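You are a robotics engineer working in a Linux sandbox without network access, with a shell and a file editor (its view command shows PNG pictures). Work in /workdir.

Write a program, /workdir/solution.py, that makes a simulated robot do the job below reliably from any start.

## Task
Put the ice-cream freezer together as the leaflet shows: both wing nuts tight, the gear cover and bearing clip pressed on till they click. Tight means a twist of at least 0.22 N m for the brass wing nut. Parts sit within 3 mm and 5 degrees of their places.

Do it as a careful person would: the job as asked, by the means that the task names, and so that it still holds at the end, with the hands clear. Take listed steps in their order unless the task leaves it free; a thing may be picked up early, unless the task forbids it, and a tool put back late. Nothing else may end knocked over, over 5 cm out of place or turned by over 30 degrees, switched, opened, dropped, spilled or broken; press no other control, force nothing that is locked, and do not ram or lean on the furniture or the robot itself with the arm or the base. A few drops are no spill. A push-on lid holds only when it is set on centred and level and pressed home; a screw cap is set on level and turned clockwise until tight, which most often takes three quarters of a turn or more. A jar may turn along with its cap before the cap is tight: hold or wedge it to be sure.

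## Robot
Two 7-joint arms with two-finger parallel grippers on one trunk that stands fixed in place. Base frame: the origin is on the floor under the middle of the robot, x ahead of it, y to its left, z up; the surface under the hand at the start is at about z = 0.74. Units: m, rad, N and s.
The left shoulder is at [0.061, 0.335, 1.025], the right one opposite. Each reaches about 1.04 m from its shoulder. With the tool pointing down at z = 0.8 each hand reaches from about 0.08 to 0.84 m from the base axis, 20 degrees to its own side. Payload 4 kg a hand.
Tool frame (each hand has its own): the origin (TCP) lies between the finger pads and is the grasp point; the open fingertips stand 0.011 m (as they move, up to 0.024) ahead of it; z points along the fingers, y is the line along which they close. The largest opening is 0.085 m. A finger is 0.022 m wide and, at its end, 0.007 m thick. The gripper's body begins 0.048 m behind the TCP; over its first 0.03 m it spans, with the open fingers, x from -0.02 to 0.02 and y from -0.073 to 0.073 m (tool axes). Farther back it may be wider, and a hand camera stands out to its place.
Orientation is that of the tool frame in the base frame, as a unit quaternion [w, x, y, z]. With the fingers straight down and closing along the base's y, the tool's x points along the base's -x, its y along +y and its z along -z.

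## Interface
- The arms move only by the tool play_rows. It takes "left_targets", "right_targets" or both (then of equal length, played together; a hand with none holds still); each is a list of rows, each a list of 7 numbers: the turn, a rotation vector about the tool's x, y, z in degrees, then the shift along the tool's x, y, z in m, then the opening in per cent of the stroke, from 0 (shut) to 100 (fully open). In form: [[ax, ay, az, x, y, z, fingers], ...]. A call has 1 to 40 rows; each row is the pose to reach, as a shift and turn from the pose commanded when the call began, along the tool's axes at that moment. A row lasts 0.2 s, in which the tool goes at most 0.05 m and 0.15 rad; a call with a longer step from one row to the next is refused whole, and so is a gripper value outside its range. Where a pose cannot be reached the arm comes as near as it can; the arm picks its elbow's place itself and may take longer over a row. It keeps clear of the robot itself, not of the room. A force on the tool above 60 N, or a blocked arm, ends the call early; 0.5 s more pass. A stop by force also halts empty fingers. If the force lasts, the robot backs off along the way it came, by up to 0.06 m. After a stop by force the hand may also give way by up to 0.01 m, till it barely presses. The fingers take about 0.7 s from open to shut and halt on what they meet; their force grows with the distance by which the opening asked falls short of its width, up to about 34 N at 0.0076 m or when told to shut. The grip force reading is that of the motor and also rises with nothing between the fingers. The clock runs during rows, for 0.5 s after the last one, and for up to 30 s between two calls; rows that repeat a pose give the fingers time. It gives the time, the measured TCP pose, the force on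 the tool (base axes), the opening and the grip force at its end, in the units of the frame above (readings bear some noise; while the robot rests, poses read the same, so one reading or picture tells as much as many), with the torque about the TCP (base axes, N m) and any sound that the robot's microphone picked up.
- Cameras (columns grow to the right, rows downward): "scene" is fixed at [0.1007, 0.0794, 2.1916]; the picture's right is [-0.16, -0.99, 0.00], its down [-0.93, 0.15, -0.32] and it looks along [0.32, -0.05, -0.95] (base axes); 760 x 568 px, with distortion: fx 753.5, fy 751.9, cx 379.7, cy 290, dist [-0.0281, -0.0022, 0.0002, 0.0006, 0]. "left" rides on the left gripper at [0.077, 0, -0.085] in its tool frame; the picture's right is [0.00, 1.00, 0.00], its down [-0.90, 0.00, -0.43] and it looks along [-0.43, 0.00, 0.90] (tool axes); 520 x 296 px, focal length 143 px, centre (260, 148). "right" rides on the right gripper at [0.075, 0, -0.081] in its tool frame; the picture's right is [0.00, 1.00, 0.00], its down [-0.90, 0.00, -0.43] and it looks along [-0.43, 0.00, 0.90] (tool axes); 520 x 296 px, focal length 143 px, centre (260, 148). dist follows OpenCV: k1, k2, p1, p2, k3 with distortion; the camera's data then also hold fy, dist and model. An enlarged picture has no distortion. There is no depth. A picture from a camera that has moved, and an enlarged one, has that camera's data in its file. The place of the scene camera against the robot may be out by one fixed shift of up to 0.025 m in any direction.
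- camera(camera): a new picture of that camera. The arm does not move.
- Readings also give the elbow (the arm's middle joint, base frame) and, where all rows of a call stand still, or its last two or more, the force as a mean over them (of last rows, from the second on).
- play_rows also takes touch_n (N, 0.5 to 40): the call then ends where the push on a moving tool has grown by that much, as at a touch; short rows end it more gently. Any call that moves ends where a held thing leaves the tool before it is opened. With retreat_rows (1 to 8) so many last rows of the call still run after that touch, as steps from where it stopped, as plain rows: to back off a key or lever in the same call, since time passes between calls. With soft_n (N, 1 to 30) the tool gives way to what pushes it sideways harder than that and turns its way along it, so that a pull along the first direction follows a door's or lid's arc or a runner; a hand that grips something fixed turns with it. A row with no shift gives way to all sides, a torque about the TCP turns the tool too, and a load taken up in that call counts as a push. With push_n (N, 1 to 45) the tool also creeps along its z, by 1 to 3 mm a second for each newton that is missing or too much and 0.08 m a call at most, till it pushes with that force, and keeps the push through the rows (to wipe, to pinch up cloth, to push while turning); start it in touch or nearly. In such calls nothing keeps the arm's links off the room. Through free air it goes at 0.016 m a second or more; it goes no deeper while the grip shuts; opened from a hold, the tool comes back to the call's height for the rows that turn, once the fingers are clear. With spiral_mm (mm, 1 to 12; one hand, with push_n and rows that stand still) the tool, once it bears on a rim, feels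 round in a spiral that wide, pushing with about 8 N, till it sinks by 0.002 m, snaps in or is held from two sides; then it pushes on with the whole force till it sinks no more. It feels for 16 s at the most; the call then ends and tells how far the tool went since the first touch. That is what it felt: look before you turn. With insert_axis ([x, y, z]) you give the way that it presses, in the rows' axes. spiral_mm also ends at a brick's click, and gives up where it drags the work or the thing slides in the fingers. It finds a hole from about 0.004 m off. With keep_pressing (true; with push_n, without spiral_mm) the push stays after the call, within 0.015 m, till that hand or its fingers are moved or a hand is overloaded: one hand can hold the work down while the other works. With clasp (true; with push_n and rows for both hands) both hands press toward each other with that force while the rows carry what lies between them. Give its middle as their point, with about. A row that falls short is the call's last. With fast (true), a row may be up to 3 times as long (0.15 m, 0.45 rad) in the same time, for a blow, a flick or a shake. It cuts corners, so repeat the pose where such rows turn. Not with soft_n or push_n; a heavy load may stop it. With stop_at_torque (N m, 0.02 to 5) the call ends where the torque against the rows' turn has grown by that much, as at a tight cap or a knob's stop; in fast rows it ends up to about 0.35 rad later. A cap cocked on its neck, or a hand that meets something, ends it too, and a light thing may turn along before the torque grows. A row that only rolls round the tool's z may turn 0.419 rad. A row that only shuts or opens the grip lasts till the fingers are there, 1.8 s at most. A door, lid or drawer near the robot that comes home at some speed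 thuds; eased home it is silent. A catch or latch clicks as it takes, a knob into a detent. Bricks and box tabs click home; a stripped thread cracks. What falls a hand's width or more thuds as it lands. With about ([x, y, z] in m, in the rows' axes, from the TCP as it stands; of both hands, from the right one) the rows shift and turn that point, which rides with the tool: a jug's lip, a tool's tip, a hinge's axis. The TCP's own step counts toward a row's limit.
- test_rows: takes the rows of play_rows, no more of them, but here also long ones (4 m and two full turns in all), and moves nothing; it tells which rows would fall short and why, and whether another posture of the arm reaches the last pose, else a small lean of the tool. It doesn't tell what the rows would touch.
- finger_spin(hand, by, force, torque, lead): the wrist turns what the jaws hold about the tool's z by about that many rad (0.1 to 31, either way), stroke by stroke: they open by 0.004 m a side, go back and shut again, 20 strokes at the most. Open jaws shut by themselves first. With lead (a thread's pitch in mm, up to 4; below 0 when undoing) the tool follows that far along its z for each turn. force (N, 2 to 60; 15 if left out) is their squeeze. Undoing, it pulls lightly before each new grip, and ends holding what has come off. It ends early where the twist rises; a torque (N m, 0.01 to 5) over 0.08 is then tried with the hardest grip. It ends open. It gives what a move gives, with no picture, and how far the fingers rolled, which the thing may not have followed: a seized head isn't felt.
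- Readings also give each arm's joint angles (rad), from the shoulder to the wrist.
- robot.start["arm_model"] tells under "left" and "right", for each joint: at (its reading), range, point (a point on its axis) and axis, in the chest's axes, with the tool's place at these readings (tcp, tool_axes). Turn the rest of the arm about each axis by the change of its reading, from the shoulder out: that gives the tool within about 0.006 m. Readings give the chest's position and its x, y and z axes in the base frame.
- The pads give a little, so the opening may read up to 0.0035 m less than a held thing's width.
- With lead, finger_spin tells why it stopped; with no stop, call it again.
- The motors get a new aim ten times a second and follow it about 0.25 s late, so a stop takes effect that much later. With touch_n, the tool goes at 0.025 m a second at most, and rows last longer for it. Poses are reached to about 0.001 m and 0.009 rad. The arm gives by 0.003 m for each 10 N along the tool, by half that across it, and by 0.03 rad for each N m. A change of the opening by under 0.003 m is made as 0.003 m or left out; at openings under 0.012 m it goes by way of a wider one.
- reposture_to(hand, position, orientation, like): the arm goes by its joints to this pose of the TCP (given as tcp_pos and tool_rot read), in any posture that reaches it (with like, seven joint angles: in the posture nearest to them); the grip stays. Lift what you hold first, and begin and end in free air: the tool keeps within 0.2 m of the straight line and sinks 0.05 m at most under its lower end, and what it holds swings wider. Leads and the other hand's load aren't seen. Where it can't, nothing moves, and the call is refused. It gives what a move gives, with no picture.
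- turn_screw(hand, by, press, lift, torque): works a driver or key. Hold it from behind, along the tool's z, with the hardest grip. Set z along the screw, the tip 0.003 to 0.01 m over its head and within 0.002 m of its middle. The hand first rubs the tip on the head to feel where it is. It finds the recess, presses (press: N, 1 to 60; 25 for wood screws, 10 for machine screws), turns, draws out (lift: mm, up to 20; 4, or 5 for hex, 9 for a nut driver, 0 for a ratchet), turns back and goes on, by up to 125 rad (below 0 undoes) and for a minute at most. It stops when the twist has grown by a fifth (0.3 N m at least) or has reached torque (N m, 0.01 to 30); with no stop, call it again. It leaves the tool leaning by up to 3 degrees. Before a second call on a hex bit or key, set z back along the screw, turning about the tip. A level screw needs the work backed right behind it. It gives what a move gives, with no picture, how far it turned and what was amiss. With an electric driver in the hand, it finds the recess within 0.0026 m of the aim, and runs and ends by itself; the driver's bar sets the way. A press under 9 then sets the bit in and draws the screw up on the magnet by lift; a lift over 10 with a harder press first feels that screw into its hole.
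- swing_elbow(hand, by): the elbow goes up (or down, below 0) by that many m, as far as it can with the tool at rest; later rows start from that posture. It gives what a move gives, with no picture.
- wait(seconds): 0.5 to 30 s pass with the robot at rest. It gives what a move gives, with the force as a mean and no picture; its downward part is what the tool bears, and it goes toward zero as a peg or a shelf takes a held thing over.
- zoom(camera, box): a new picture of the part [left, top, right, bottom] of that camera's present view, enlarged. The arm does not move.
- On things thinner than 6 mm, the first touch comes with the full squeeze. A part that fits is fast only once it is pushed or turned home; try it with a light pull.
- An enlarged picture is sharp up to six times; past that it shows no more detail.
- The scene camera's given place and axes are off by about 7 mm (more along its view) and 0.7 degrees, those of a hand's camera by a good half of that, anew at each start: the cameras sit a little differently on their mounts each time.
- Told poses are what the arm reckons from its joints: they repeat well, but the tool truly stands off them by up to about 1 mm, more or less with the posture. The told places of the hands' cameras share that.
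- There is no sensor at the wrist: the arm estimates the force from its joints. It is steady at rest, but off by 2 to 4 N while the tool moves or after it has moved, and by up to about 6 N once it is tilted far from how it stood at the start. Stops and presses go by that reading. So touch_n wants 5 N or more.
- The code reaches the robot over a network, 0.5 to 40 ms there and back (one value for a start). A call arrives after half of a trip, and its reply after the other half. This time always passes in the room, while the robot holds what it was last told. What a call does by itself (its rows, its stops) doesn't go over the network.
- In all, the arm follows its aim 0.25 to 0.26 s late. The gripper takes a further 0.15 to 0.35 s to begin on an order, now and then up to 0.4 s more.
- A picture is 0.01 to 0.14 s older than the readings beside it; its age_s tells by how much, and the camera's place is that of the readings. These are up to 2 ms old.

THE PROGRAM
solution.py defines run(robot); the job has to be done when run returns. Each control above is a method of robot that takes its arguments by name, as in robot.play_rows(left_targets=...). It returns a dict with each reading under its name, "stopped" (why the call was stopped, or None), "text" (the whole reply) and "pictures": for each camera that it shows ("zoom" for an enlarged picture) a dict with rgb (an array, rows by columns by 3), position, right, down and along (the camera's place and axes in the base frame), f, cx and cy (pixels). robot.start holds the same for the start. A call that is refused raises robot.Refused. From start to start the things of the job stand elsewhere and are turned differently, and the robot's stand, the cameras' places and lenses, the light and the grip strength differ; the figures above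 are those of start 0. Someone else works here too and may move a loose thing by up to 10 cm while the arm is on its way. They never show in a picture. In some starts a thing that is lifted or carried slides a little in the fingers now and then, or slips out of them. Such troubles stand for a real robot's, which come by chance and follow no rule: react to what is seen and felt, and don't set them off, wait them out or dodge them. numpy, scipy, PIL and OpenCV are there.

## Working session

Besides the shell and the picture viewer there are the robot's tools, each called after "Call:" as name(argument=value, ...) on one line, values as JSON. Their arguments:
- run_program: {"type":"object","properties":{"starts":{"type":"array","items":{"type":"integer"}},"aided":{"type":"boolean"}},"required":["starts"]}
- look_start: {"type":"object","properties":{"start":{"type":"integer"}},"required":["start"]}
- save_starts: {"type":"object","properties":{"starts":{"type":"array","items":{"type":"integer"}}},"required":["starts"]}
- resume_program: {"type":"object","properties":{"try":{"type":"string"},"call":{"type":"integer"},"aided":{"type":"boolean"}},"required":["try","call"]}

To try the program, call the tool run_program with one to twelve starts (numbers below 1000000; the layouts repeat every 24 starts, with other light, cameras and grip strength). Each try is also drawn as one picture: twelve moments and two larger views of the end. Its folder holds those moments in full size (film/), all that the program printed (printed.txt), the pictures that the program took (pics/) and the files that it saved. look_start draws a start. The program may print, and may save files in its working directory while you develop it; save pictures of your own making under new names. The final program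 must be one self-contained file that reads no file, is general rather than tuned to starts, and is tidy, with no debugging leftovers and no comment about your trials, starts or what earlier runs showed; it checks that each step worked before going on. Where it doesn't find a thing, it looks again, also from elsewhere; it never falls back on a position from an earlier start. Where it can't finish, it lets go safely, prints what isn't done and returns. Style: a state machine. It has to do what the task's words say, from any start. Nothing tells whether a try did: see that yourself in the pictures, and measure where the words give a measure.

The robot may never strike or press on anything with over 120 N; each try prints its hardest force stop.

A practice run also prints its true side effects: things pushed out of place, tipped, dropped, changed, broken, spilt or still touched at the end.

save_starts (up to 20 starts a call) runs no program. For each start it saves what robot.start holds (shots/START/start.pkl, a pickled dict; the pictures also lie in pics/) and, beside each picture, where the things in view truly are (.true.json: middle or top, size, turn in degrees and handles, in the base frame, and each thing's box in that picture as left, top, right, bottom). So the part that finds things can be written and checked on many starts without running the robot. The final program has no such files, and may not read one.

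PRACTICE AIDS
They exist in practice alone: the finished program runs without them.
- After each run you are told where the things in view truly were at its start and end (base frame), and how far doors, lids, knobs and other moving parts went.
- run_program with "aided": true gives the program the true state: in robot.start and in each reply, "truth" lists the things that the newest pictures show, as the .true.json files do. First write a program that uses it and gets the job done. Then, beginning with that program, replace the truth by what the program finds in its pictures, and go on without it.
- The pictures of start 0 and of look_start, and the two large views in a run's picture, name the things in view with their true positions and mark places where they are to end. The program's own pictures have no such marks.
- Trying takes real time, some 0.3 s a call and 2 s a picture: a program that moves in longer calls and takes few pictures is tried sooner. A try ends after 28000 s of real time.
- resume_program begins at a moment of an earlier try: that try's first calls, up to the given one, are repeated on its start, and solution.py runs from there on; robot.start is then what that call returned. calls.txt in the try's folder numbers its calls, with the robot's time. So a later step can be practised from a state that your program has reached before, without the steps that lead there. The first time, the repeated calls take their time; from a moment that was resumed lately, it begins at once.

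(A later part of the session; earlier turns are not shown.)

```bash
cd /workdir; python3 dev/lg.py 028_start256 109 544 "cylinder|!!|==|STATE" 200 | cut -c1-200 | head -70; cat src/e_search.py
```

```text
111 == survey cream cylinder
140 FIT#69 cream cylinder [54, 47, 55] share 0.34 d(3.9 0 0 0) (546.0 -16.7 752.0 -31.7) 
140 FIT#70 cream cylinder [] share 0.00 d(0 0 0 0) (0 0 740.0 0) 
140 FIT#71 cream cylinder [] share 0.00 d(0 0 0 0) (-62.5 0 786.0 0 90.0 0) 
170 FIT#105 cream cylinder [59, 45, 58] share 0.65 d(0 0 0 0) (850.1 315.5 740.0 0) 
170 FIT#106 cream cylinder [] share 0.00 d(0 0 0 0) (-62.5 0 786.0 0 90.0 0) 
170 == choose cream cylinder
170 PLAN left  cream cylinder cost 2.0 (830.8 355.8 865.1 15.0 -20.0 0) -> (558.8 27.2 877.1 -31.6 -20.0 0) cpu 0.1
170 == approach cream cylinder
173 FIT#135 cream cylinder [71] share 0.70 d(-0.4 0.3 0 0) (849.7 315.7 740.0 0) 
173 FIT#136 cream cylinder [71] share 0.71 d(0 0 0 0 0 -140.0) (849.7 315.7 740.0 -140.0) 
173 FIT#137 cream cylinder [71] share 0.31 d(0 58.9 43.7 77.9) (830.9 374.6 786.0 -77.9 90.0 0) 
175 FIT#138 cream cylinder [72] share 0.69 d(-0.1 -0.4 0 0) (849.6 315.3 740.0 0) 
175 == grasp cream cylinder
179 FIT#139 cream cylinder [73] share 0.58 d(-6.4 0.1 0 0) (843.2 315.4 740.0 0) 
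179 == lift cream cylinder
181 == aim cream cylinder
182 !! Trouble: the cream cylinder has slipped out of the fingers
182 == recover cream cylinder
184 == survey cream cylinder
213 FIT#145 cream cylinder [86, 79, 78] share 0.36 d(-0.9 1.9 0 0 0 5.2) (543.7 -12.7 752.0 -41.5) 
213 FIT#146 cream cylinder [] share 0.00 d(0 0 0 0) (0 0 740.0 0) 
213 FIT#147 cream cylinder [] share 0.00 d(0 0 0 0) (-62.5 0 786.0 0 90.0 0) 
243 FIT#181 cream cylinder [] share 0.00 d(0 0 0 0) (0 0 740.0 0) 
243 FIT#182 cream cylinder [] share 0.00 d(0 0 0 0) (-62.5 0 786.0 0 90.0 0) 
243 == choose cream cylinder
243 !! Trouble: the cream cylinder was not found
243 == recover cream cylinder
244 == survey cream cylinder
273 FIT#216 cream cylinder [] share 0.00 d(0 0 0 0) (0 0 740.0 0) 
273 FIT#217 cream cylinder [] share 0.00 d(0 0 0 0) (-62.5 0 786.0 0 90.0 0) 
303 FIT#251 cream cylinder [] share 0.00 d(0 0 0 0) (0 0 740.0 0) 
303 FIT#252 cream cylinder [] share 0.00 d(0 0 0 0) (-62.5 0 786.0 0 90.0 0) 
303 == choose cream cylinder
303 !! Trouble: the cream cylinder was not found
303 == recover cream cylinder
304 == survey cream cylinder
333 FIT#286 cream cylinder [] share 0.00 d(0 0 0 0) (0 0 740.0 0) 
333 FIT#287 cream cylinder [] share 0.00 d(0 0 0 0) (-62.5 0 786.0 0 90.0 0) 
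363 FIT#321 cream cylinder [] share 0.00 d(0 0 0 0) (0 0 740.0 0) 
363 FIT#322 cream cylinder [] share 0.00 d(0 0 0 0) (-62.5 0 786.0 0 90.0 0) 
363 == choose cream cylinder
363 !! Trouble: the cream cylinder was not found
363 == recover cream cylinder
364 == survey cream cylinder
393 FIT#360 cream cylinder [] share 0.00 d(0 0 0 0) (0 0 740.0 0) 
393 FIT#361 cream cylinder [] share 0.00 d(0 0 0 0) (-62.5 0 786.0 0 90.0 0) 
423 FIT#395 cream cylinder [] share 0.00 d(0 0 0 0) (0 0 740.0 0) 
423 FIT#396 cream cylinder [] share 0.00 d(0 0 0 0) (-62.5 0 786.0 0 90.0 0) 
423 == choose cream cylinder
423 !! Trouble: the cream cylinder was not found
423 == recover cream cylinder
424 == survey cream cylinder
453 FIT#430 cream cylinder [] share 0.00 d(0 0 0 0) (0 0 740.0 0) 
453 FIT#431 cream cylinder [] share 0.00 d(0 0 0 0) (-62.5 0 786.0 0 90.0 0) 
483 FIT#465 cream cylinder [] share 0.00 d(0 0 0 0) (0 0 740.0 0) 
483 FIT#466 cream cylinder [] share 0.00 d(0 0 0 0) (-62.5 0 786.0 0 90.0 0) 
483 == choose cream cylinder
483 !! Trouble: the cream cylinder was not found
483 == recover cream cylinder
484 == survey cream cylinder
513 FIT#500 cream cylinder [] share 0.00 d(0 0 0 0) (0 0 740.0 0) 
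513 FIT#501 cream cylinder [] share 0.00 d(0 0 0 0) (-62.5 0 786.0 0 90.0 0) 
543 FIT#535 cream cylinder [] share 0.00 d(0 0 0 0) (0 0 740.0 0) 
543 FIT#536 cream cylinder [] share 0.00 d(0 0 0 0) (-62.5 0 786.0 0 90.0 0) 
543 == choose cream cylinder
543 !! Trouble: the cream cylinder was not found
543 == give_up cream cylinder
543 == recover cream cylinder
544 !! Not done: cream cylinder, dasher, scraper, scraper, lid, spacer, spacer, gear frame, wing nut, wing nut, crown gear, crank, gear cover, bearing clip


# ------------------------------------------------------------------------------------------------------------ search

# The hues of each material, in shade and in glare: log(red / green) and log(blue / green), less those of the table.
HUES = [("table", (0, 0)), ("steel", (0.14, 0.2)), ("blue", (-0.3, 0.6)), ("wood", (0.42, -0.25)), ("wood", (0.24, -0.07)),
        ("brass", (0.2, -0.6)), ("red", (1.0, 0.1))]
MATERIALS = ["table", "steel", "blue", "wood", "brass", "red", "black"]
FOUND = 0.43                    # the share of its edges that a thing must show in the overview
CELL = 2.0
MAP_X, MAP_Y = np.arange(330, 980, CELL), np.arange(-680, 760, CELL)


def draw_hull(image, pixels, value):
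    cv2.fillConvexPoly(image, cv2.convexHull(np.clip(np.round(pixels), -9999, 9999).astype(np.int32)), value)


def materials_in(view):
    """For each pixel, which of the materials it may show."""
    tones = np.log(cv2.GaussianBlur(view.rgb.astype(np.float32), (0, 0), 0.8) + 8)
    tones = np.dstack([tones[..., 0] - tones[..., 1], tones[..., 2] - tones[..., 1], tones[..., 1]])
    green = (tones[..., 0] < -0.01) & (tones[..., 1] < -0.08) & (tones[..., 1] > -0.45)
    tones -= np.median(tones[green], axis=0) if green.any() else 0
    nearest = np.argmin([norm(tones[..., :2] - np.float32(hue), axis=2) for _, hue in HUES], axis=0)
    shown = {name: np.array([name == other for other, _ in HUES])[nearest] for name in MATERIALS}
    shown["black"] = shown["steel"] & (tones[..., 2] < -0.45)
    return np.dstack([shown[name] for name in MATERIALS]).astype(np.float32)


def template(things, level):
    """How things look from above, with a margin of table: offsets in cells, heights, materials and weights."""
    half = 110
    heights, materials = np.zeros((2, 2 * half + 1, 2 * half + 1), np.float32)
    clouds = [(apply(inv(level) @ thing.pose @ solid.at, solid.skin()), solid.colour)
              for thing in things for solid in thing.shape.solids]
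    for cloud, colour in sorted(clouds, key=lambda pair: pair[0][:, 2].max()):
        draw_hull(heights, cloud[:, 1::-1] / CELL + half, cloud[:, 2].max())
        draw_hull(materials, cloud[:, 1::-1] / CELL + half, MATERIALS.index(colour))
    distance, nearest = distance_transform_edt(heights == 0, return_indices=True)
    cells = np.argwhere((distance == 0) | (distance > 1) & (distance < 4.5))
    materials = materials[tuple(cells.T)].astype(int)
    shares = np.sqrt(np.bincount(materials))
    shares[0] = shares[1:].sum()
    weights = (shares / shares.sum())[materials] / np.bincount(materials)[materials]
    return cells - half, 8 * np.round(heights[tuple(nearest)][tuple(cells.T)] / 8), materials, weights


class Search:
    """Finds parts on the table: the pictures are laid over each other at the heights of a part's top faces."""

    def __init__(self, views, known):
        self.views, self.known = views, []
        self.materials = [materials_in(view) for view in views]
        self.open = [np.ones(view.rgb.shape[:2], np.float32) for view in views]
        for view, mask in zip(views, self.open):
            for solid in hand_shape(round(view.width)).solids:
                draw_hull(mask, view.project(apply(view.tool @ solid.at, solid.corners)), 0)
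        for thing in known:
            self.add(thing)

    def add(self, thing):
        self.known.append(thing)
        for view, mask in zip(self.views, self.open):
            for solid in thing.shape.solids:
                draw_hull(mask, view.project(apply(thing.pose @ solid.at, solid.skin())), 0)

    def layer(self, height, material):
        """A map of how surely the material is seen at that height over the table."""
        total = np.zeros((len(MAP_X), len(MAP_Y), 2), np.float32)
        cell_to_room = np.array([[0, CELL, MAP_X[0]], [CELL, 0, MAP_Y[0]], [0, 0, TABLE + height], [0, 0, 1]])
        for view, materials, mask in zip(self.views, self.materials, self.open):
            lens = np.array([[view.focal, 0, view.centre[0]], [0, view.focal, view.centre[1]], [0, 0, 1]])
            x, y, z = view.camera[:3, 3]
            steep = np.outer(*(np.exp(-(offset / (z - TABLE - height) / 0.35) ** 2) for offset in (MAP_X - x, MAP_Y - y)))
            total += steep[..., None] * cv2.warpPerspective(
                np.dstack([materials[..., material] * mask, mask]), lens @ inv(view.camera)[:3] @ cell_to_room,
                total.shape[1::-1], flags=cv2.INTER_LINEAR | cv2.WARP_INVERSE_MAP)
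        return total[..., 0] / (total[..., 1] + 0.002)

    def likely_places(self, thing, riders, count=5):
        """The best matches for a thing and what rides on it, as pairs of score and pose."""
        cells, heights, materials, weights = template([thing, *riders], thing.pose @ inv(thing.rest))
        layers = {key: self.layer(*key) for key in set(zip(heights, materials))}
        symmetry = 1 if any(rider.kind is FRAME for rider in riders) else thing.symmetry
        yaws = np.arange(0, 360 / symmetry, np.clip(300 / thing.shape.size, 4, 15)) if symmetry else [0]
        half, scores = int(norm(cells, axis=1).max()) + 1, []
        for yaw in yaws:
            spots = np.round(cells @ pose(yaw=yaw)[:2, :2].T).astype(int) + half
            inner = outer = 0
            for (height, material), layer in layers.items():
                chosen = (heights == height) & (materials == material)
                kernel = np.zeros((2 * half + 1, 2 * half + 1), np.float32)
                np.add.at(kernel, tuple(spots[chosen].T), 2 * weights[chosen])
                match = cv2.filter2D(layer, -1, kernel, borderType=cv2.BORDER_CONSTANT)
                inner, outer = (inner + match, outer) if material else (inner, outer + match)
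            scores.append(inner * outer)
        best, turn, places = np.max(scores, axis=0), np.argmax(scores, axis=0), []
        for _ in range(count):
            i, j = np.unravel_index(best.argmax(), best.shape)
            places.append((best[i, j], pose(MAP_X[i], MAP_Y[j], TABLE, yaw=yaws[turn[i, j]]) @ thing.rest))
            cv2.circle(best, (int(j), int(i)), max(10, half // 2), 0, -1)
        return places

    def best_views(self, thing):
        shown = {view: view.shows(thing.points[::20], [other for other in self.known if other is not thing]).mean()
                 for view in self.views}
        seeing = [view for view in self.views if shown[view] > 0.6 * max(shown.values())]
        return sorted(seeing, key=lambda view: norm(view.camera[:2, 3] - thing.middle[:2]))[:3]

    def refit(self, thing, riders=()):
        return best_fit(thing, [thing.pose], self.best_views(thing), [*self.known, *riders], FLAT, COARSE[1:-1])

    def locate(self, thing, riders=()):
        """Moves the thing to its best match on the table and gives its share; zero if no match is good enough."""
        places, (best, share, found) = self.likely_places(thing, riders), (0.3, 0.0, thing.pose)
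        for offsets in ((0,), (-7, 7)):
            for (score, where), x, y in product(places, offsets, offsets):
                thing.pose = shifted(where, x, y)
                if 0.8 * np.sqrt(score) > best and (seen := self.refit(thing, riders)) > max(FOUND, best / np.sqrt(score)):
                    best, share, found = seen * np.sqrt(score), seen, thing.pose
            if share:
                break
        thing.pose = found
        return share
```

```bash
cd /workdir; python3 dev/lg.py 028_start263 262 330 "" 230 | grep -v "LOCATE" | grep -v "FIT.*\(spacer\|nut\|clip\|gear\|crank\|lid\|dasher\|stand\|cylinder\|tub\)" | grep -v "w8[45]" | cut -c1-260 | head -60; grep -n "refus\|Refus" runs/028_start263/calls.txt | head; sed -n '283,290p' runs/028_start263/calls.txt | cut -c1-420
```

```text
262 l 6r t (652.0 14.3 878.7 -89.6 -9.8 0.4) e(0.2 0 4.5) F(1 0 6) Tz-0.14 w14.5 J70,67,1268  
263 l 1r t (652.1 14.3 878.7 -89.6 -9.8 0.4) e(0.1 0 0) F(1 0 6) Tz-0.14 w14.5 J70,67,1268  
263 SUNK scraper True 0.5 off (0.3 0)
263 == release scraper
264 l 2r  (651.8 14.5 878.5 -89.6 -9.8 0.4) e(-0.6 0.2 -4.7) F(1 -0 0) Tz-0.02 w23.1 J70,67,1268  
265 l 4r  (651.9 14.9 909.7 -89.6 -9.9 0.5) e(0.1 0.4 1.2) F(3 -0 0) Tz0.05 w23.1 J74,67,1277  
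265 == check scraper
266 l 4r  (651.4 15.2 959.1 -89.6 -9.9 0.5) e(-0.5 0.3 -0.9) F(1 1 1) Tz0.03 w60.5 J82,66,1285  
268 l 3r  (651.1 68.7 970.0 -89.6 -9.9 0.5) e(-0.1 -0.4 0) F(1 1 2) Tz0.07 w60.5 J80,70,1307  
270 l 3r  (650.1 98.1 975.6 -89.6 -9.9 0.5) e(0.6 0.1 0.6) F(1 -0 1) Tz0.00 w60.5 J80,73,1318  
271 FIT#174 scraper [96, 97] share 0.66 d(1.5 -0.2 0 0 0 1.7) (651.7 9.9 875.7 -88.4) 
271 FIT#175 scraper [96, 97] share 0.76 d(0.1 0 0 0 0 1.5) (651.8 9.8 870.2 -88.7) 
271 FIT#176 scraper [96, 97] share 0.79 d(-0.6 0 0 0 0 1.2) (651.8 10.5 865.7 -89.0) 
271 == tick_off scraper
271 == choose scraper
271 PLAN left reloc scraper cost 4.6 (664.6 201.6 767.7 -86.2 -30.0 0) -> (664.6 201.6 767.7 -86.2 -30.0 0) cpu 0.1
271 == approach scraper
272 l 12r  (663.8 202.2 809.7 -86.1 -29.7 0) e(-0.8 0.6 -0.3) F(1 -0 -0) Tz-0.19 w20.4 J54,102,1263  
273 FIT#177 scraper [99] share 0.85 d(0 0.4 -0.2 -0.1) (669.4 123.9 751.0 93.7 -78.8 0) 
273 FIT#178 scraper [99] share 0.37 d(-41.5 10.3 -59.8 -22.7 -91.1 0) (680.5 121.1 747.5 -176.1 14.0 -90.0) 
273 FIT#179 scraper [99] share 0.48 d(50.8 12.7 -49.0 -23.2 93.2 0) (669.7 123.6 747.5 6.1 14.0 90.0) 
273 FIT#180 scraper [99] share 0.85 d(9.5 -46.0 -48.1 91.9 0 18.2) (669.4 123.9 750.9 93.7 -78.8 0) 
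273 FIT#181 scraper [99] share 0.73 d(0 43.0 -48.6 -93.7) (669.2 126.9 759.4 -86.3 90.0 0) 
274 l 2r  (664.2 201.3 803.7 -86.0 -30.2 -0.1) e(-0.2 -0.5 -0.3) F(2 0 1) Tz-0.31 w20.4 J54,102,1258  
275 FIT#182 scraper [100] share 0.84 d(0 0.1 -0.1 -0.1) (669.3 124.0 751.0 93.6 -78.8 0) 
275 == grasp scraper
276 l 6r t (664.6 201.3 775.4 -86.6 -30.2 -0.1) e(0.2 -0.6 -0.3) F(3 1 1) Tz-0.35 w20.4 J52,104,1240  
277 l 3r t (664.5 202.4 767.8 -86.1 -29.7 0) e(0.1 0.5 0.1) F(3 0 -1) Tz-0.38 w20.4 J50,104,1238  
278 l 2r  (664.5 202.5 767.8 -86.1 -29.7 0) e(0 0.1 0) F(3 0 -1) Tz-0.40 w6.1 J50,104,1238  
279 FIT#183 scraper [101] share 0.78 d(0 -0.1 -0.1 -0.2) (669.4 124.1 751.0 93.4 -78.8 0) 
279 == lift scraper
280 l 3r  (664.3 202.6 775.6 -86.1 -29.7 0) e(-0.2 0.1 0.8) F(4 1 -1) Tz-0.52 w6.1 J51,103,1243  
281 l 4r  (665.2 202.7 792.4 -86.1 -29.7 0) e(0.7 0.2 -0.4) F(2 0 -0) Tz-0.24 w6.1 J52,102,1252  
281 == hand_over scraper
282 l 29r  (399.3 450.9 1078.8 -0.3 0 -0.3) e(-0.7 0.9 -1.2) F(2 -0 -0) Tz0.12 w6.1 J80,22,1442  
283 FIT#184 scraper [102] share 0.08 d(0 0 0 0) (459.2 449.8 1025.3 0.9 -71.5 178.2) 
283 FIT#185 scraper [102] share 0.23 d(32.3 0.5 1.4 0 27.8 0.3) (470.7 449.5 1055.5 177.4 -80.6 1.8) 
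283 held scraper (0 0 0 0)  cpu 0.6
287 !! Trouble: the scraper cannot be turned upright
287 == recover scraper
287 == put_back scraper
288 l 28r  (601.2 263.8 1015.7 -65.0 -22.4 0.1) e(-62.9 61.4 202.9) F(2 -0 0) Tz-0.03 w0 J65,76,1398 the held thing left the tool{heard: thud
288 !! Trouble: the scraper has slipped out of the fingers
288 == recover scraper
289 l 2r  (601.2 263.9 1015.7 -65.0 -22.4 0.1) e(201.9 -187.0 -63.1) F(2 -1 1) Tz0.00 w19.9 J65,76,1398  
290 l 7r  (601.1 263.5 1103.5 -65.0 -22.4 0.1) e(-0.1 -0.4 0.1) F(1 0 -1) Tz-0.16 w19.9 J79,70,1405  
291 l reposture_to {position: [0.4, 0.45, 1.08], orientation: [0, 1.0, 0, 0], like: [-0.33, 0.15, 0, 1.55, 0, 1.4, 0.33]} (400.0 450.3 1080.0 0.2 -0.1 0.1)  F(2 -1 2) Tz0.08 w19.9 J80,20,1443  
291 == survey scraper
320 FIT#195 scraper [104] share 0.32 d(-2.0 -1.1 0 0 0 14.1) (711.6 451.1 850.5 124.7 3.9 1.0) 
320 FIT#196 scraper [104, 105] share 0.37 d(4.4 2.1 0 0 0 5.5) (735.3 391.1 850.1 -63.9 4.0 0.4) 
320 FIT#197 scraper [103, 109] share 0.43 d(0 0 0 0) (490.7 407.2 747.5 29.5 14.0 -90.0) 
320 FIT#198 scraper [103, 109] share 0.46 d(0 0 -0.1 0.2 -0.8 0) (542.3 328.5 747.5 36.2 14.0 90.0) 
320 FIT#199 scraper [103, 109] share 0.74 d(0 0 0 0) (548.6 331.0 751.0 121.1 -78.8 0) 
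320 FIT#200 scraper [103, 109] share 0.65 d(0 0 0 0) (547.8 332.0 759.4 -59.0 90.0 0) 
320 == choose scraper
320 PLAN left reloc scraper cost 0.2 (514.5 387.6 765.3 -58.9) -> (514.5 387.6 765.3 -58.9) cpu 0
320 == approach scraper
322 l 20r  (513.6 388.6 809.4 -58.7) e(-0.9 1.0 -0.6) F(0 2 2) Tz0.21 w20.4 J40,67,1360  
323 FIT#218 scraper [117] share 0.83 d(0.1 0.2 -0.6 0) (548.1 331.4 751.0 121.0 -78.8 0) 
323 FIT#219 scraper [117] share 0.41 d(-31.1 7.8 -73.6 -29.5 -118.4 0) (552.3 332.8 747.5 -148.0 14.0 -90.0) 
283 515.9 s zoom
284 520.0 s play_rows
285 521.5 s play_rows
286 523.4 s play_rows
287 526.7 s reposture_to
288 528.3 s play_rows
289 528.4 s zoom
290 531.3 s play_rows
```

```bash
cd /workdir; python3 dev/lg.py 028_start258 312 480 "" 230 | grep -v "LOCATE" | grep -v "FIT.*\(spacer\|nut\|clip\|crown\|cover\|crank\|lid\|dasher\|stand\|cylinder\|tub\|scraper\)" | grep -v "J.*w8[45]" | grep -v "^[0-9]* [lr] [0-9]*r  ([0-9. -]* 1\(09\|10\)[0-9]\.[0-9] .*w8[45]" | cut -c1-230 | head -90
```

```text
312 r 4r  (457.0 -10.1 802.0 74.8 -34.6 -0.4) e(-0.4 0 0.5) F(0 0 -1) Tz-0.19 w45.9 J-1,114,1311  
313 == choose gear frame
313 PLAN right reloc gear frame cost 9.2 (781.6 -372.3 780.7 56.0 -30.0 0) -> (579.1 363.2 780.7 45.0 -30.0 0) cpu 0.2
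313 == approach gear frame
314 r 31r  (781.8 -372.4 818.9 55.9 -30.1 -0.1) e(0.2 -0.1 -1.1) F(1 0 1) Tz0.16 w81.3 J59,88,1220  
315 FIT#116 gear frame [90] share 0.68 d(-1.3 0 0 0 0 0.3) (787.1 -366.2 740.0 116.3) 
316 r 2r  (781.8 -374.3 814.1 56.4 -30.1 -0.1) e(-0.4 -0.8 0.1) F(1 -1 -0) Tz0.16 w81.3 J60,89,1216  
317 FIT#117 gear frame [91] share 0.68 d(0 0.2 0 0 0 -0.1) (786.9 -366.3 740.0 116.3) 
317 == grasp gear frame
318 r 6r t (782.2 -373.0 788.8 56.4 -30.1 0) e(0.2 0.6 0.1) F(-1 -0 -1) Tz0.10 w81.3 J58,91,1204  
319 r 3r t (781.8 -374.5 780.3 56.4 -30.1 -0.1) e(-0.2 -0.9 -0.4) F(0 0 -0) Tz0.00 w81.3 J57,91,1199  
320 r 2r  (782.0 -373.6 780.3 56.3 -29.8 0.1) e(0.2 0.9 0) F(1 -0 -0) Tz0.01 w63.6 J57,91,1199  
321 FIT#118 gear frame [92] share 0.70 d(0.5 -0.1 0 0 0 -0.1) (786.8 -365.8 740.0 116.2) 
321 == lift gear frame
322 r 3r  (782.5 -374.2 788.3 56.3 -29.8 -0.1) e(0.5 -0.6 1.0) F(2 0 -4) Tz0.00 w63.6 J58,90,1202  
323 r 4r  (781.5 -373.4 804.3 56.3 -29.8 0.1) e(-0.5 0.2 -1.0) F(0 0 -2) Tz-0.03 w63.6 J59,89,1212  
323 == set_down gear frame
324 r 40r  (780.9 -371.4 975.2 56.2 -29.9 0.2) e(201.8 -734.1 138.8) F(2 0 -1) Tz0.08 w8.7 J78,77,1266 the held thing left the tool
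324 !! Trouble: the gear frame has slipped out of the fingers
324 == recover gear frame
325 r 2r  (780.9 -371.3 975.1 56.1 -30.0 0.3) e(-0.6 2.1 170.8) F(1 0 -2) Tz0.13 w80.7 J78,77,1266  
326 r 8r  (780.8 -370.8 1070.0 56.5 -30.4 -0.8) e(-0.1 0.5 0) F(1 0 1) Tz-0.13 w80.7 J93,68,1261  
327 r reposture_to {position: [0.4, -0.45, 1.08], orientation: [0, 1.0, 0, 0], like: [-0.33, 0.15, 0, 1.55, 0, 1.4, 0.33]} (399.7 -449.7 1079.9 0 0 -0.1)  F(1 -0 -1) Tz-0.07 w80.7 J80,20,1443  
327 == survey gear frame
342 l 11r  (400.8 449.8 1079.9 -0.1 0.1 0) e(0.8 -0.2 -0.1) F(1 -2 -0) Tz-0.02 w85.2 J81,27,1441  
356 FIT#122 gear frame [101, 102] share 0.58 d(0 0 0 0) (852.2 -380.3 740.0 104.6) 
356 == choose gear frame
356 PLAN right reloc gear frame cost 9.1 (843.7 -378.0 780.7 -15.4 -30.0 0) -> (545.6 388.9 780.7 60.0 -30.0 0) cpu 0.3
356 == approach gear frame
357 r 23r  (844.2 -375.7 818.2 -15.1 -29.9 0.1) e(0.5 2.3 -1.8) F(1 0 -0) Tz0.13 w80.7 J32,-14,1239  
358 FIT#140 gear frame [107] share 0.67 d(0.7 1.0 0 0 0 -0.2) (851.0 -379.9 740.0 104.4) 
359 r 2r  (842.5 -377.6 814.0 -15.6 -29.9 0.1) e(0 0 0) F(1 0 -1) Tz-0.10 w80.7 J31,-14,1238  
360 FIT#141 gear frame [108] share 0.65 d(0.3 -0.1 0 0 0 -0.3) (851.1 -379.6 740.0 104.2) 
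360 == grasp gear frame
361 r 6r t (842.7 -378.2 788.7 -15.9 -30.2 -0.2) e(0.1 -1.0 0) F(-0 1 -2) Tz-0.06 w80.7 J28,-16,1225  
362 r 3r t (842.8 -376.4 780.6 -15.7 -29.8 0.1) e(0.2 0.8 -0.1) F(-1 0 -1) Tz0.05 w80.7 J28,-15,1220  
363 r 2r  (842.6 -376.7 781.2 -15.7 -29.8 0.1) e(-0.2 -0.3 0.6) F(3 1 -0) Tz-0.24 w63.6 J28,-15,1221  
364 FIT#142 gear frame [109] share 0.63 d(0.5 0 0 0 0 0.6) (851.0 -379.2 740.0 104.8) 
364 == lift gear frame
365 r 3r  (842.2 -376.6 787.8 -15.6 -29.9 0.1) e(-0.4 0.1 -0.4) F(1 0 -5) Tz-0.18 w63.6 J28,-15,1225  
366 r 4r  (843.1 -376.8 806.7 -15.6 -29.9 0.1) e(0.5 -0.1 0.5) F(0 2 -4) Tz-0.25 w63.6 J30,-15,1234  
366 == set_down gear frame
367 r 40r  (549.1 388.8 884.5 59.2 -30.7 0.3) e(3.6 -0.3 -16.8) F(0 2 -4) Tz0.05 w63.6 J57,4,1161  
367 !! Trouble: the right arm could not reach its goal
367 == recover gear frame
368 r 11r  (548.7 388.5 1045.5 59.7 -39.7 -0.6) e(-0.4 -0.3 17.8) F(1 -0 -4) Tz0.12 w63.6 J58,3,1241  
369 r reposture_to {position: [0.4, -0.45, 1.08], orientation: [0, 1.0, 0, 0], like: [-0.33, 0.15, 0, 1.55, 0, 1.4, 0.33]} (399.1 -450.3 1080.2 0.3 -0.2 0)  F(2 2 -4) Tz-0.03 w63.6 J80,21,1443  
369 == put_back gear frame
370 r 25r  (843.0 -379.6 823.6 -16.5 -29.6 -0.2) e(0.3 -2.5 -2.6) F(1 1 -5) Tz0.11 w63.6 J33,-19,1242  
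371 FIT#143 gear frame [110] share 0.63 d(0 -0.1 0.1 -0.2 0.1 0) (851.2 -382.4 782.5 103.9 0.3 0.1) 
371 FIT#144 gear frame [110] share 0.64 d(-0.4 -0.6 -0.7 -0.8 0.5 -0.3) (851.8 -382.6 781.7 103.5 0.7 -0.5) 
371 held gear frame (0 0 0 0)  cpu 1.0
372 r 7r t (842.7 -376.3 790.2 -16.8 -30.1 0.3) e(0 0.8 0) F(0 1 -4) Tz-0.02 w63.6 J29,-20,1226  
373 r 3r t (842.8 -377.4 784.9 -16.0 -29.6 0.1) e(0.1 -0.3 -0.3) F(-1 1 -4) Tz-0.01 w63.6 J29,-19,1223  
374 r 6r t (843.1 -377.9 781.0 -16.6 -29.9 0.1) e(0.4 -0.8 3.8) F(1 0 -1) Tz-0.05 w63.6 J28,-20,1221 TOUCH
375 r 3r t (842.7 -376.6 781.1 -16.2 -30.0 0.2) e(0 0.5 3.9) F(-1 -0 5) Tz-0.35 w63.6 J28,-20,1222  
375 SUNK gear frame True -0.1 off (0 0.5)
376 r 2r  (841.9 -376.1 781.0 -16.2 -30.0 0.2) e(-0.7 0 -4.0) F(1 -0 0) Tz-0.03 w81.3 J28,-20,1222  
377 r 4r  (842.3 -375.8 820.5 -16.2 -30.0 0.2) e(0.4 0.3 0.5) F(1 -0 -1) Tz-0.14 w81.3 J32,-19,1242  
377 == survey gear frame
378 r 23r  (400.6 -452.9 1080.4 0.3 0 0.1) e(0.6 -2.9 0.4) F(1 1 -2) Tz-0.07 w81.3 J80,21,1442  
393 l 6r  (399.8 449.5 1080.5 -0.1 0.2 0.3) e(-0.2 -0.5 0.5) F(0 -1 1) Tz-0.02 w85.2 J82,32,1437  
407 FIT#148 gear frame [120, 119, 121] share 0.51 d(0 0 0 0) (852.0 -379.5 740.0 103.9) 
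407 == choose gear frame
407 PLAN right reloc gear frame cost 9.1 (845.7 -385.6 780.7 43.9 -30.0 0) -> (579.1 363.2 780.7 45.0 -30.0 0) cpu 0.5
407 == approach gear frame
408 r 25r  (845.0 -384.9 818.3 43.6 -29.9 0.2) e(-0.7 0.7 -1.7) F(1 1 0) Tz-0.03 w81.3 J59,68,1177  
409 FIT#166 gear frame [125] share 0.65 d(0 1.2 0 0 0 0.3) (850.8 -379.8 740.0 104.2) 
410 r 2r  (844.5 -385.6 814.6 44.1 -29.9 0.1) e(0 0.3 0.6) F(1 0 2) Tz0.10 w81.3 J59,69,1175  
411 FIT#167 gear frame [126] share 0.65 d(0 -0.4 0 0 0 -0.3) (851.2 -379.7 740.0 103.9) 
411 == grasp gear frame
412 r 6r t (844.8 -386.3 788.3 44.2 -30.4 0) e(-0.1 -0.5 -0.4) F(1 1 -1) Tz0.18 w81.3 J56,71,1163  
413 r 3r t (845.2 -385.3 780.6 43.6 -29.9 0.2) e(0.3 0.5 -0.1) F(0 -0 0) Tz0.15 w81.3 J56,70,1159  
414 r 2r  (845.1 -385.5 780.7 43.7 -29.9 0.1) e(-0.1 -0.2 0.1) F(-0) Tz0.16 w63.6 J56,70,1159  
415 FIT#168 gear frame [127] share 0.62 d(0.3 0.5 0 0 0 0.2) (850.7 -379.6 740.0 104.1) 
415 == lift gear frame
416 r 3r  (844.9 -385.5 787.5 43.6 -29.9 0.2) e(-0.2 0 -0.2) F(0 1 -2) Tz0.00 w63.6 J56,70,1163  
417 r 4r  (845.7 -386.3 806.8 43.6 -29.9 0) e(0.6 -0.8 1.1) F(0 1 -3) Tz-0.10 w63.6 J58,69,1171  
417 == set_down gear frame
418 r 40r  (574.6 359.7 845.1 45.2 -29.4 -0.2) e(-5.2 -3.8 -19.5) F(-0 -1 -5) Tz0.21 w63.6 J53,-7,1157  
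419 r 2r  (577.4 359.7 810.1 44.6 -28.5 -0.1) e(-2.4 -3.8 -15.6) F(2 1 -5) Tz0.13 w63.6 J53,-8,1133 the arm was blocked
419 !! Trouble: the right arm was stopped: the arm was blocked
419 == recover gear frame
419 == put_back gear frame
420 r 40r  (846.0 -384.6 838.1 43.7 -30.5 0.1) e(0.4 1.0 1.1) F(1 -0 -3) Tz0.08 w63.6 J60,67,1185  
421 r 2r  (844.9 -385.9 825.3 43.5 -29.8 0.3) e(-0.7 -0.3 -0.4) F(1 1 -4) Tz-0.01 w63.6 J60,67,1179  
422 FIT#169 gear frame [128] share 0.50 d(-0.1 0.1 0 -0.2 -0.1 0) (850.3 -380.0 784.6 104.0 -0.2 0) 
422 FIT#170 gear frame [128] share 0.71 d(1.2 -3.3 -4.9 -5.4 -1.7 0.5) (853.3 -378.0 779.7 104.6 -1.8 -5.2) 
422 SLIDE gear frame (2.9 2.0 -4.9 -5.4 -1.7 0.5)  cpu 1.1
423 r 6r t (847.0 -384.5 795.9 42.1 -24.2 1.3) e(0.5 0.6 0.4) F(2 -0 -2) Tz0.06 w63.6 J66,61,1141  
```

```bash
cd /workdir; grep -h "held thing left" runs/02[378]_*/log.txt | cut -c1-150 | sed 's/e([^)]*)//' | head -50; echo; grep -h "DROP" runs/02[456]_*/log.txt | grep -i "cyl" | cut -c1-220; cat src/f_plan.py
```

```text
[447  653.7]   r 1r  (573.5 -30.3 933.7 52.7 0.2 -0.2)  F(-0 -0 -1) Tz0.13 w28.2 J82,1,1286 stopped in row 1 (right han
[584  855.4]   l 1r  (578.6 167.2 935.1 -125.0 -0.1 0.2)  F(-0 1 -1) Tz0.21 w35.2 J73,86,1330 stopped in row 1 (left ha
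[585  856.7]   l 1r  (579.7 162.9 936.2 -126.4 -0.4 0.6)  F(1 -0 -0) Tz0.36 w26.2 J73,87,1330 stopped in row 1 (left hand
[607  929.2]   l 1r  (624.7 199.4 935.4 4.8 0.0 -0.2)  F(1 0 0) Tz-0.04 w29.7 J82,8,1294 stopped in row 1 (left hand): the
[608  930.7]   l 1r  (624.7 199.4 935.4 2.7 0.0 -0.1)  F(1 2 -0) Tz-0.29 w34.7 J82,10,1295 stopped in row 1 (left hand): th
[201  369.7]   l 26r  (519.5 437.7 1065.0 35.2 -0.7 0.2)  F(-0 -0 -1) Tz0.14 w0.0 J82,-21,1415 stopped in row 9 (le
[224  363.5]   l 21r  (508.5 454.4 970.5 13.3 0.1 0.1)  F(-0 1 0) Tz-0.10 w0.0 J67,8,1405 stopped in row 8 (left han
[533  824.3]   r 1r  (610.8 -4.5 934.8 48.6 -0.1 0.2)  F(2 0 -2) Tz0.09 w30.7 J86,4,1262 stopped in row 1 (right hand): 
[795 1200.7]   r 27r  (570.7 -127.9 1014.1 -24.0 -10.5 -0.1)  F(0 -1 -2) Tz0.12 w20.3 J70,-51,1392 stopped in row 19 (r
[483  728.4]   r 1r  (650.7 -66.2 935.1 50.6 -0.3 0.3)  F(2 1 1) Tz-0.03 w28.3 J86,15,1262 stopped in row 1 (right hand)
[288  469.6]   l 19r  (540.8 370.2 928.9 10.1 -0.0 0.1)  F(-0 -1 2) Tz0.22 w0.0 J61,0,1390 stopped in row 5 (left hand
[732 1130.5]   r 1r  (601.8 -70.8 934.9 48.6 -0.1 0.2)  F(0 1 2) Tz0.21 w28.9 J82,2,1283 stopped in row 1 (right hand): t
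[470  743.0]   r 1r  (617.6 -62.8 933.8 41.9 0.1 0.3)  F(0 0 2) Tz-0.05 w32.0 J81,3,1288 stopped in row 1 (right hand): 
[472  744.6]   r 1r  (617.5 -62.5 934.0 38.3 -0.0 0.1)  F(-0 -0 1) Tz0.25 w30.8 J81,-1,1289 stopped in row 1 (right hand):
[475  747.1]   r 1r  (616.9 -62.9 934.0 32.3 0.3 0.2)  F(-3 1 2) Tz0.00 w30.4 J81,-6,1290 stopped in row 1 (right hand):
[484  722.2]   r 1r  (621.9 28.6 934.2 47.4 0.3 0.1)  F(0 -0 2) Tz0.26 w30.1 J92,4,1232 stopped in row 1 (right hand): the
[485  723.4]   r 1r  (621.7 28.9 934.5 45.4 0.2 0.2)  F(-0 -0 1) Tz0.15 w29.0 J92,2,1232 stopped in row 1 (right hand): t
[662 1034.9]   l 1r  (714.0 205.4 934.5 13.6 0.0 -0.0)  F(1 -0 -2) Tz0.49 w30.1 J90,-16,1249 stopped in row 1 (left hand): t
[663 1036.6]   l 1r  (714.1 205.4 934.7 11.7 0.0 -0.1)  F(0 -2 -2) Tz0.38 w29.7 J89,-14,1250 stopped in row 1 (left hand):
[664 1038.0]   l 1r  (714.0 205.3 935.0 9.8 -0.2 -0.4)  F(1 -1 -2) Tz-0.12 w29.7 J89,-12,1252 stopped in row 1 (left han
[308  461.8]   l 21r  (569.4 182.6 969.1 24.8 -0.1 0.3)  F(2 0 1) Tz0.12 w0.0 J73,-30,1370 stopped in row 13 (left ha
[739 1121.3]   r 33r  (514.9 -210.0 952.8 111.1 -12.7 -6.3)  F(-1 1 0) Tz-0.08 w0.0 J57,99,1399 stopped in row 6 (r
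[632  966.6]   l 1r  (601.5 179.9 934.1 -121.4 -0.1 0.2)  F(-0 2 0) Tz-0.14 w28.4 J75,85,1319 stopped in row 1 (left han
[634  968.8]   l 1r  (601.3 179.8 933.7 -125.2 -0.1 0.2)  F(-3 0 -2) Tz-0.18 w37.3 J76,88,1317 stopped in row 1 (left han
[ 60  138.9]   l 25r  (839.6 339.8 1048.7 15.5 -24.2 -1.2)  F(2 -0 -1) Tz0.32 w0.0 J80,-15,1259 stopped in row 7 (l
[282  527.3]   l 40r  (641.4 101.9 1049.8 -31.3 -25.6 0.3)  F(1 1 -0) Tz0.00 w0.0 J53,24,1399 stopped in row 34 (left h
[418  775.3]   l 34r  (529.8 268.7 1035.3 -56.6 -12.8 0.1)  F(1 0 1) Tz0.01 w0.0 J68,66,1424 stopped in row 21 (
[643  989.2]   l 1r  (619.5 55.1 935.0 -124.5 0.2 -0.0)  F(0 0 1) Tz0.61 w31.2 J84,81,1274 stopped in row 1 (left hand): t
[ 59  138.4]   l 18r  (821.9 134.7 1062.2 0.0 -26.8 -0.6)  F(-0 1 0) Tz0.10 w0.0 J78,-14,1263 stopped in row 7 (left
[643 1095.9]   r 1r  (642.8 -29.0 935.3 47.6 -0.3 0.2)  F(0 -1 -0) Tz-0.02 w28.9 J88,9,1251 stopped in row 1 (right han
[646 1099.4]   r 1r  (642.1 -29.2 935.3 41.8 -0.2 0.3)  F(0 -1 2) Tz0.30 w31.3 J88,3,1253 stopped in row 1 (right hand): 
[122  215.2]   l 17r  (608.2 129.2 1049.6 -87.9 0.4 0.4)  F(0 2 0) Tz0.04 w0.0 J92,67,1349 stopped in row 14 (left hand)
[303  448.4]   l 26r  (788.6 123.8 965.4 -29.9 -15.1 0.1)  F(-0 -1 1) Tz-0.21 w0.0 J82,19,1231 stopped in row 6 (l
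[713 1088.9]   r 4r  (441.0 -190.2 796.1 97.7 -22.7 -6.4)  F(-2 0 -0) Tz-0.04 w0.0 J20,117,1359 stopped in row 4 (right han
[479  708.5]   r 1r  (600.5 0.6 933.9 48.5 0.1 0.0)  F(0 1 -0) Tz-0.06 w31.6 J84,4,1273 stopped in row 1 (right hand): th
[621  930.0]   l 1r  (702.6 171.3 935.2 -16.0 -0.1 0.2)  F(0 1 -1) Tz0.05 w28.9 J88,10,1257 stopped in row 1 (left hand):
[623  932.1]   l 1r  (702.7 171.3 935.0 -19.5 -0.1 0.2)  F(-2 0 -1) Tz0.35 w30.8 J88,13,1257 stopped in row 1 (left hand
[108  252.5]   l 22r  (831.9 270.9 996.1 -15.1 -19.9 0.3)  F(1 1 1) Tz-0.09 w0.0 J78,14,1244 stopped in row 5 (left 
[182  400.6]   l 27r  (828.5 355.2 1053.1 15.3 -22.7 -1.1)  F(-1 -0 1) Tz-0.20 w0.0 J83,-8,1257 stopped in row 7 (l
[324  472.1]   r 40r  (780.9 -371.4 975.2 56.2 -29.9 0.2)  F(2 0 -1) Tz0.08 w8.7 J78,77,1266 stopped in row 8 (righ
[520  889.4]   r 40r  (810.9 -288.8 976.5 43.7 -30.1 -0.3)  F(1 -0 -1) Tz0.13 w8.1 J62,52,1284 stopped in row 14 (r
[584 1016.5]   l 28r  (549.3 396.4 972.7 -89.7 0.1 0.2)  F(-2 -0 -0) Tz0.04 w53.7 J72,116,1379 stopped in row 8 (left
[515  807.4]   r 25r  (679.3 -253.7 986.8 39.4 -14.9 -0.3)  F(3 2 -0) Tz0.13 w23.1 J64,34,1359 stopped in row 15 (r
[756 1202.9]   l 26r  (458.7 -152.5 984.2 59.3 1.5 -4.8)  F(0 0 -0) Tz-0.29 w0.0 J78,-106,1332 stopped in row 14 (
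[832 1341.8]   r 25r  (783.8 -238.7 997.0 10.1 -20.1 0.2)  F(3 1 1) Tz-0.06 w0.0 J74,23,1275 stopped in row 13 (ri
[201  335.1]   l 18r  (517.6 390.9 937.3 0.5 -0.3 0.3)  F(-0 1 0) Tz0.03 w0.0 J62,21,1395 stopped in row 6 (left ha
[245  418.9]   l 20r  (519.6 390.9 960.2 25.7 -0.1 0.1)  F(1 1 -0) Tz-0.02 w0.0 J65,-12,1404 stopped in row 7 (left 
[500  798.9]   r 1r  (614.0 -4.8 935.3 60.9 0.5 0.0)  F(-1 0 -2) Tz-0.08 w30.2 J87,19,1263 stopped in row 1 (right hand): t
[641 1026.8]   l 1r  (702.0 172.6 935.0 5.0 0.0 -0.0)  F(-0 -3 1) Tz0.55 w28.4 J87,-12,1260 stopped in row 1 (left hand): t
[642 1027.9]   l 1r  (702.0 172.8 935.1 3.1 0.0 -0.0)  F(-0 -1 1) Tz0.04 w29.2 J87,-11,1260 stopped in row 1 (left hand): th

[218  401.0] DROP cream cylinder 10 (-142 -15 175) went (54 104 -16) tilt 90 z [0.731, 0.841] yaw 122.0 view 74
[218  393.6] DROP cream cylinder 2 (0 0 94) went (-65 -36 12) tilt 51 z [0.725, 0.903] yaw -85.0 view 74
[226  409.3] DROP cream cylinder 9 (-22 -102 168) went (61 -32 -16) tilt 90 z [0.721, 0.851] yaw 116.0 view 77
[243  453.2] DROP cream cylinder 5 (0 0 161) went (2 161 -16) tilt 90 z [0.739, 0.832] yaw -4.0 view 86
[235  447.9] DROP cream cylinder 2 (0 0 94) went (72 -104 -16) tilt 90 z [0.723, 0.849] yaw 26.0 view 83
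[205  395.4] DROP cream cylinder 9 (-33 -86 166) went (108 28 -16) tilt 90 z [0.722, 0.851] yaw 145.0 view 70


# ---------------------------------------------------------------------------------------------------------- planning

STEEP = 0.68                    # the cosine of the greatest lean that the tool may have


@dataclass(eq=False)
class Plan:
    arm: Arm
    grip: Grip
    hold: np.ndarray            # the tool's pose in the part's frame
    place: np.ndarray = None    # where the part goes
    cost: float = 0.0


def ways_of(choices, frame=np.eye(4)):
    """Every grip with every heading and lean: the grips, the tool's poses, and their costs."""
    ways = []
    for grip, lean in product(choices, range(-45, 46, 5)):
        if abs(lean) <= grip.lean:
            aside = -np.clip(lean / 5, -grip.toe, grip.toe)
            leaned = pose(aside, z=11 * np.sin(np.radians(abs(lean))), pitch=lean) @ DOWN @ pose(z=-11 - advance(grip.width))
            cost = grip.cost + abs(lean) / (10 if lean < 0 else 5)
            ways += [(grip, frame @ pose(roll=grip.roll) @ pose(*grip.tips, yaw=heading) @ leaned, cost)
                     for heading in grip.headings]
    grips, holds, costs = zip(*ways)
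    return grips, np.array(holds), np.array(costs)


def ways_to_hold(part):
    """The ways in which a hand that comes from above can hold the part as it lies."""
    grips, holds, costs = ways_of(part.fall.grips, inv(part.rest)) if part.toppled else ways_of(part.kind.grips)
    kept = np.flatnonzero((part.pose @ holds)[:, 2, 2] < -STEEP)
    return [grips[way] for way in kept], holds[kept], costs[kept]


def backed(tool, grip, height):
    """The tool's pose at that height on its way in to a grip."""
    return tool @ pose(z=height / tool[2, 2]) if grip and grip.axial else shifted(tool, z=height)


class Room:
    """The things as a cloud of points, to tell how much room a hand has among them."""

    def __init__(self, things, exact, slack):
        clouds = [thing.points for thing in things]
        self.points = np.concatenate(clouds)
        self.slack = np.concatenate([np.full(len(cloud), 0.0 if thing in exact else slack)
                                     for thing, cloud in zip(things, clouds)])
        self.loose = self.slack > 0

    def cost(self, tool, grip):
        """For the hand coming down to this pose: infinite if it touches, small if it has room to spare."""
        hand = hand_shape(grip.width + grip.play, grip.width, True)
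        if apply(tool, hand.points)[:, 2].min() < TABLE + 1:
            return np.inf
        near = norm(self.points[:, :2] - tool[:2, 3], axis=1) < 130 + 250 * norm(tool[:2, 2])
        points, slack, loose, least = self.points[near], self.slack[near], self.loose[near], 12.0
        for rise in (0, 10, 22, 36, 55, 80):
            local = apply(inv(backed(tool, grip, rise)), points)
            close = (np.abs(local[:, 0] - 22) < 100) & (np.abs(local[:, 1]) < 96) & (local[:, 2] < 48)
            gaps = hand.gap(local[close]) - slack[close]
            if gaps.min(initial=1) < 0.5:
                return np.inf
            least = gaps[loose[close]].min(initial=least)
        return (12 - least) / 6


def raised(poses, height):
    return pose(z=height) @ poses


def cheapest(costs, count=None):
    """The indices of the finite costs, from the least upward."""
    order = np.argsort(costs, axis=None)[:np.isfinite(costs).sum()]
    return zip(*np.unravel_index(order[:count], costs.shape))


def slid(where, change):
    return shifted(where, *change[:2]) @ pose(yaw=change[2])


def would_suit(thing, where, suits):
    """What the test `suits` says with the thing standing there."""
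    home, thing.pose = thing.pose, where
    verdict, thing.pose = suits(), home
    return verdict


def depth_within(ground, x, y):
    return -(ConvexHull(ground).equations @ (x, y, 1)).max()


def over_stud(tub_pose, x):
    """The upright tool over the nut on the stud at x."""
    return pose(*apply(tub_pose, (x, 0, NUT_ON + 60))) @ DOWN


@dataclass
class Planner:
    arms: list
    things: list
    slack: float                # how far the hand keeps from things whose places are not known exactly
    tried: list = ()            # the tool's poses at grasps that have come to nothing

    def can_take(self, part, among):
        """Whether a hand can get at the part with these things about it."""
        grips, holds, _ = ways_to_hold(part)
        picks, room = part.pose @ holds, Room({*among, part}, [part], self.slack)
        strain = np.min([arm.strain(picks) + arm.strain(raised(picks, 25)) for arm in self.arms], axis=0)
        return any(room.cost(picks[way], grips[way]) < np.inf for way in np.flatnonzero(strain < np.inf))

    def move(self, part, places, entry):
        """The best way for one hand to take the part and bring it to one of the places, or None."""
        grips, holds, costs = ways_to_hold(part)
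        picks, puts = part.pose @ holds, np.array(places)[None] @ holds[:, None]
        for tool in self.tried:
            costs = costs + 3 * (np.abs(picks - tool) < (0.4, 0.4, 0.4, 15)).all((1, 2))
        too_flat = np.where(puts[..., 2, 2] < -STEEP, 0, np.inf)
        totals = np.array([(costs + arm.strain(picks) / 2 + arm.strain(raised(picks, 25)) / 2)[:, None] + too_flat
                           + arm.strain(puts) / 2 + arm.strain(raised(puts, entry + 6)) for arm in self.arms])
        fixed = [thing for thing in self.things if thing.done or thing is part.anchor]
        pick_room = Room(self.things, fixed + [part] if part.anchor else [part], self.slack)
        put_room = Room([thing for thing in self.things if thing is not part], fixed, self.slack)
        pick_cost = lru_cache(None)(lambda way: pick_room.cost(picks[way], grips[way]))
        best, weighed = None, 0
        for arm, way, place in cheapest(totals):
            cost = totals[arm, way, place]
            if cost >= (best.cost if best else np.inf) or weighed > 300:
                break
            cost += pick_cost(way)
            if cost < (best.cost if best else np.inf):
                cost, weighed = cost + put_room.cost(puts[way, place], grips[way]), weighed + 1
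                if cost < (best.cost if best else np.inf):
                    best = Plan(self.arms[arm], grips[way], holds[way], places[place], cost)
        return best

    def relocation(self, part, ground, suits=lambda: True, turns=(0,), yaws=ALL_ROUND):
        """A way to put the part down near the robot, tipped by one of the turns, at a free spot that `suits` accepts."""
        if not self.can_take(part, self.things):
            return None
        cloud = np.concatenate([thing.points for thing in self.things if thing is not part])[::3]
        rests = [part.shape.resting(pose(pitch=turn) @ (part.fall or part.kind).rest) for turn in turns]
        radius = norm(apply(rests[0], part.shape.points)[:, :2], axis=1).max()
        spots = []
        for x, y in product(range(430, 760, 30), range(-480, 481, 30)):
            distance = norm(cloud[:, :2] - (x, y), axis=1)
            free = min(distance.min() - radius, distance[cloud[:, 2] > TABLE + 60].min() - 70)
            if free > 15 and depth_within(ground, x, y) > min(radius + 15, 60):
                spots.append((abs(y) + x - 3 * min(free, 50), x, y))
        for _, x, y in sorted(spots)[:25]:
            plan = self.move(part, [pose(x, y, TABLE, yaw=a) @ rest for a in yaws for rest in rests], 20)
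            if plan and would_suit(part, plan.place, suits):
                return plan
        return None

    def push(self, part, ground):
        """A way to push the part over the table with shut fingers, to where a hand can get at it. Low parts may go along."""
        tall = [thing for thing in self.things if thing is not part and thing.points[:, 2].max() > TABLE + 45]
        before, after = Room(self.things, [part], self.slack), Room(tall, [], self.slack)
        cloud = after.points[norm(after.points - part.middle, axis=1) < 200 + part.shape.size][::2]
        _, holds, costs = ways_of([SHUT])
        headings = sorted(ALL_ROUND, key=lambda a: abs(a - 180))
        for among, length, heading in product((self.things, tall), (60, 110, 170), headings):
            line = pose(*part.middle[:2], TABLE, yaw=heading)
            slides = [pose(*distance * line[:3, 0]) for distance in spread(15, length, 15)]
            if (depth_within(ground, *apply(line, (length + 70, 0, 0))[:2]) < 0
                    or any(part.shape.gap(apply(inv(slide @ part.pose), cloud)).min(initial=9) < 1 for slide in slides)
                    or not would_suit(part, slides[-1] @ part.pose, lambda: self.can_take(part, among))):
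                continue
            ahead, aside, _ = apply(inv(line), part.points).T
            for behind in ahead[np.abs(aside) < 15].min() - (18, 32):
                starts = line @ pose(behind) @ holds
                totals = np.array([costs + arm.strain(raised(starts, 25)) + arm.strain(slides[-1] @ starts)
                                   for arm in self.arms])
                for arm, way in cheapest(totals, 60):
                    if (before.cost(starts[way], SHUT) < np.inf
                            and all(after.cost(slide @ starts[way], SHUT) < np.inf for slide in slides)):
                        return Plan(self.arms[arm], SHUT, inv(part.pose) @ starts[way], slides[-1] @ part.pose)
        return None

    def stretch(self, tool):
        return min(arm.stretch(tool) for arm in self.arms)

    def studs_in_reach(self, tub_pose, spare):
        return all(self.stretch(over_stud(tub_pose, x)) < REACH - spare for x in (STUD, -STUD))

    def leaves_room(self, tub):
        """Whether the tub lets the hands get at every part that lies beside it."""
        return all(self.can_take(part, [tub]) for part in self.things
                   if part.kind.grips and not (part.done or part.anchor) and norm((part.pose - tub.pose)[:2, 3]) < 200)

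    def shift(self, tub, suits=lambda: True):
        """The smallest slide and turn of the tub that `suits` accepts and that keeps both studs within reach, or None."""
        others = [thing for thing in self.things if not thing.done]
        room = Room(self.things, [thing for thing in self.things if thing.done and thing.kind is not NUT], 4)
        loose = Room(others, [], self.slack)
        cloud = loose.points[norm(loose.points[:, :2] - tub.pose[:2, 3], axis=1) < 260]
        grips, holds, costs = ways_to_hold(tub)
        costs, shifts = 3 * costs + [room.cost(tub.pose @ hold, grip) for grip, hold in zip(grips, holds)], []
        for change in product(range(45, -121, -15), range(-60, 61, 15), range(-90, 91, 15)):
            goal = slid(tub.pose, change)
            if self.studs_in_reach(goal, 12):
                clip = self.stretch(over_stud(goal @ pose(yaw=90), BEARING))
                shifts.append((np.hypot(*change[:2]) / 25 + abs(change[2]) / 30 + max(clip - 700, 0) / 25, change))
        for _, change in sorted(shifts)[:250]:
            path = np.array([slid(tub.pose, np.multiply(change, share)) for share in np.linspace(0, 1, 9)])
            gaps = [tub.shape.gap(apply(inv(where), cloud)).min(initial=99) for where in path]
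            if min(gaps) < min(10, gaps[0]) or not would_suit(tub, path[-1], lambda: suits() and self.leaves_room(tub)):
                continue
            totals = np.array([costs + arm.strain(raised(path[None] @ holds[:, None], 30)).max(1) for arm in self.arms])
            for arm, way in cheapest(totals, 20):
                if all(loose.cost(where @ holds[way], grips[way]) < np.inf for where in path[2::2]):
                    return Plan(self.arms[arm], grips[way], holds[way], path[-1])
        return None
```

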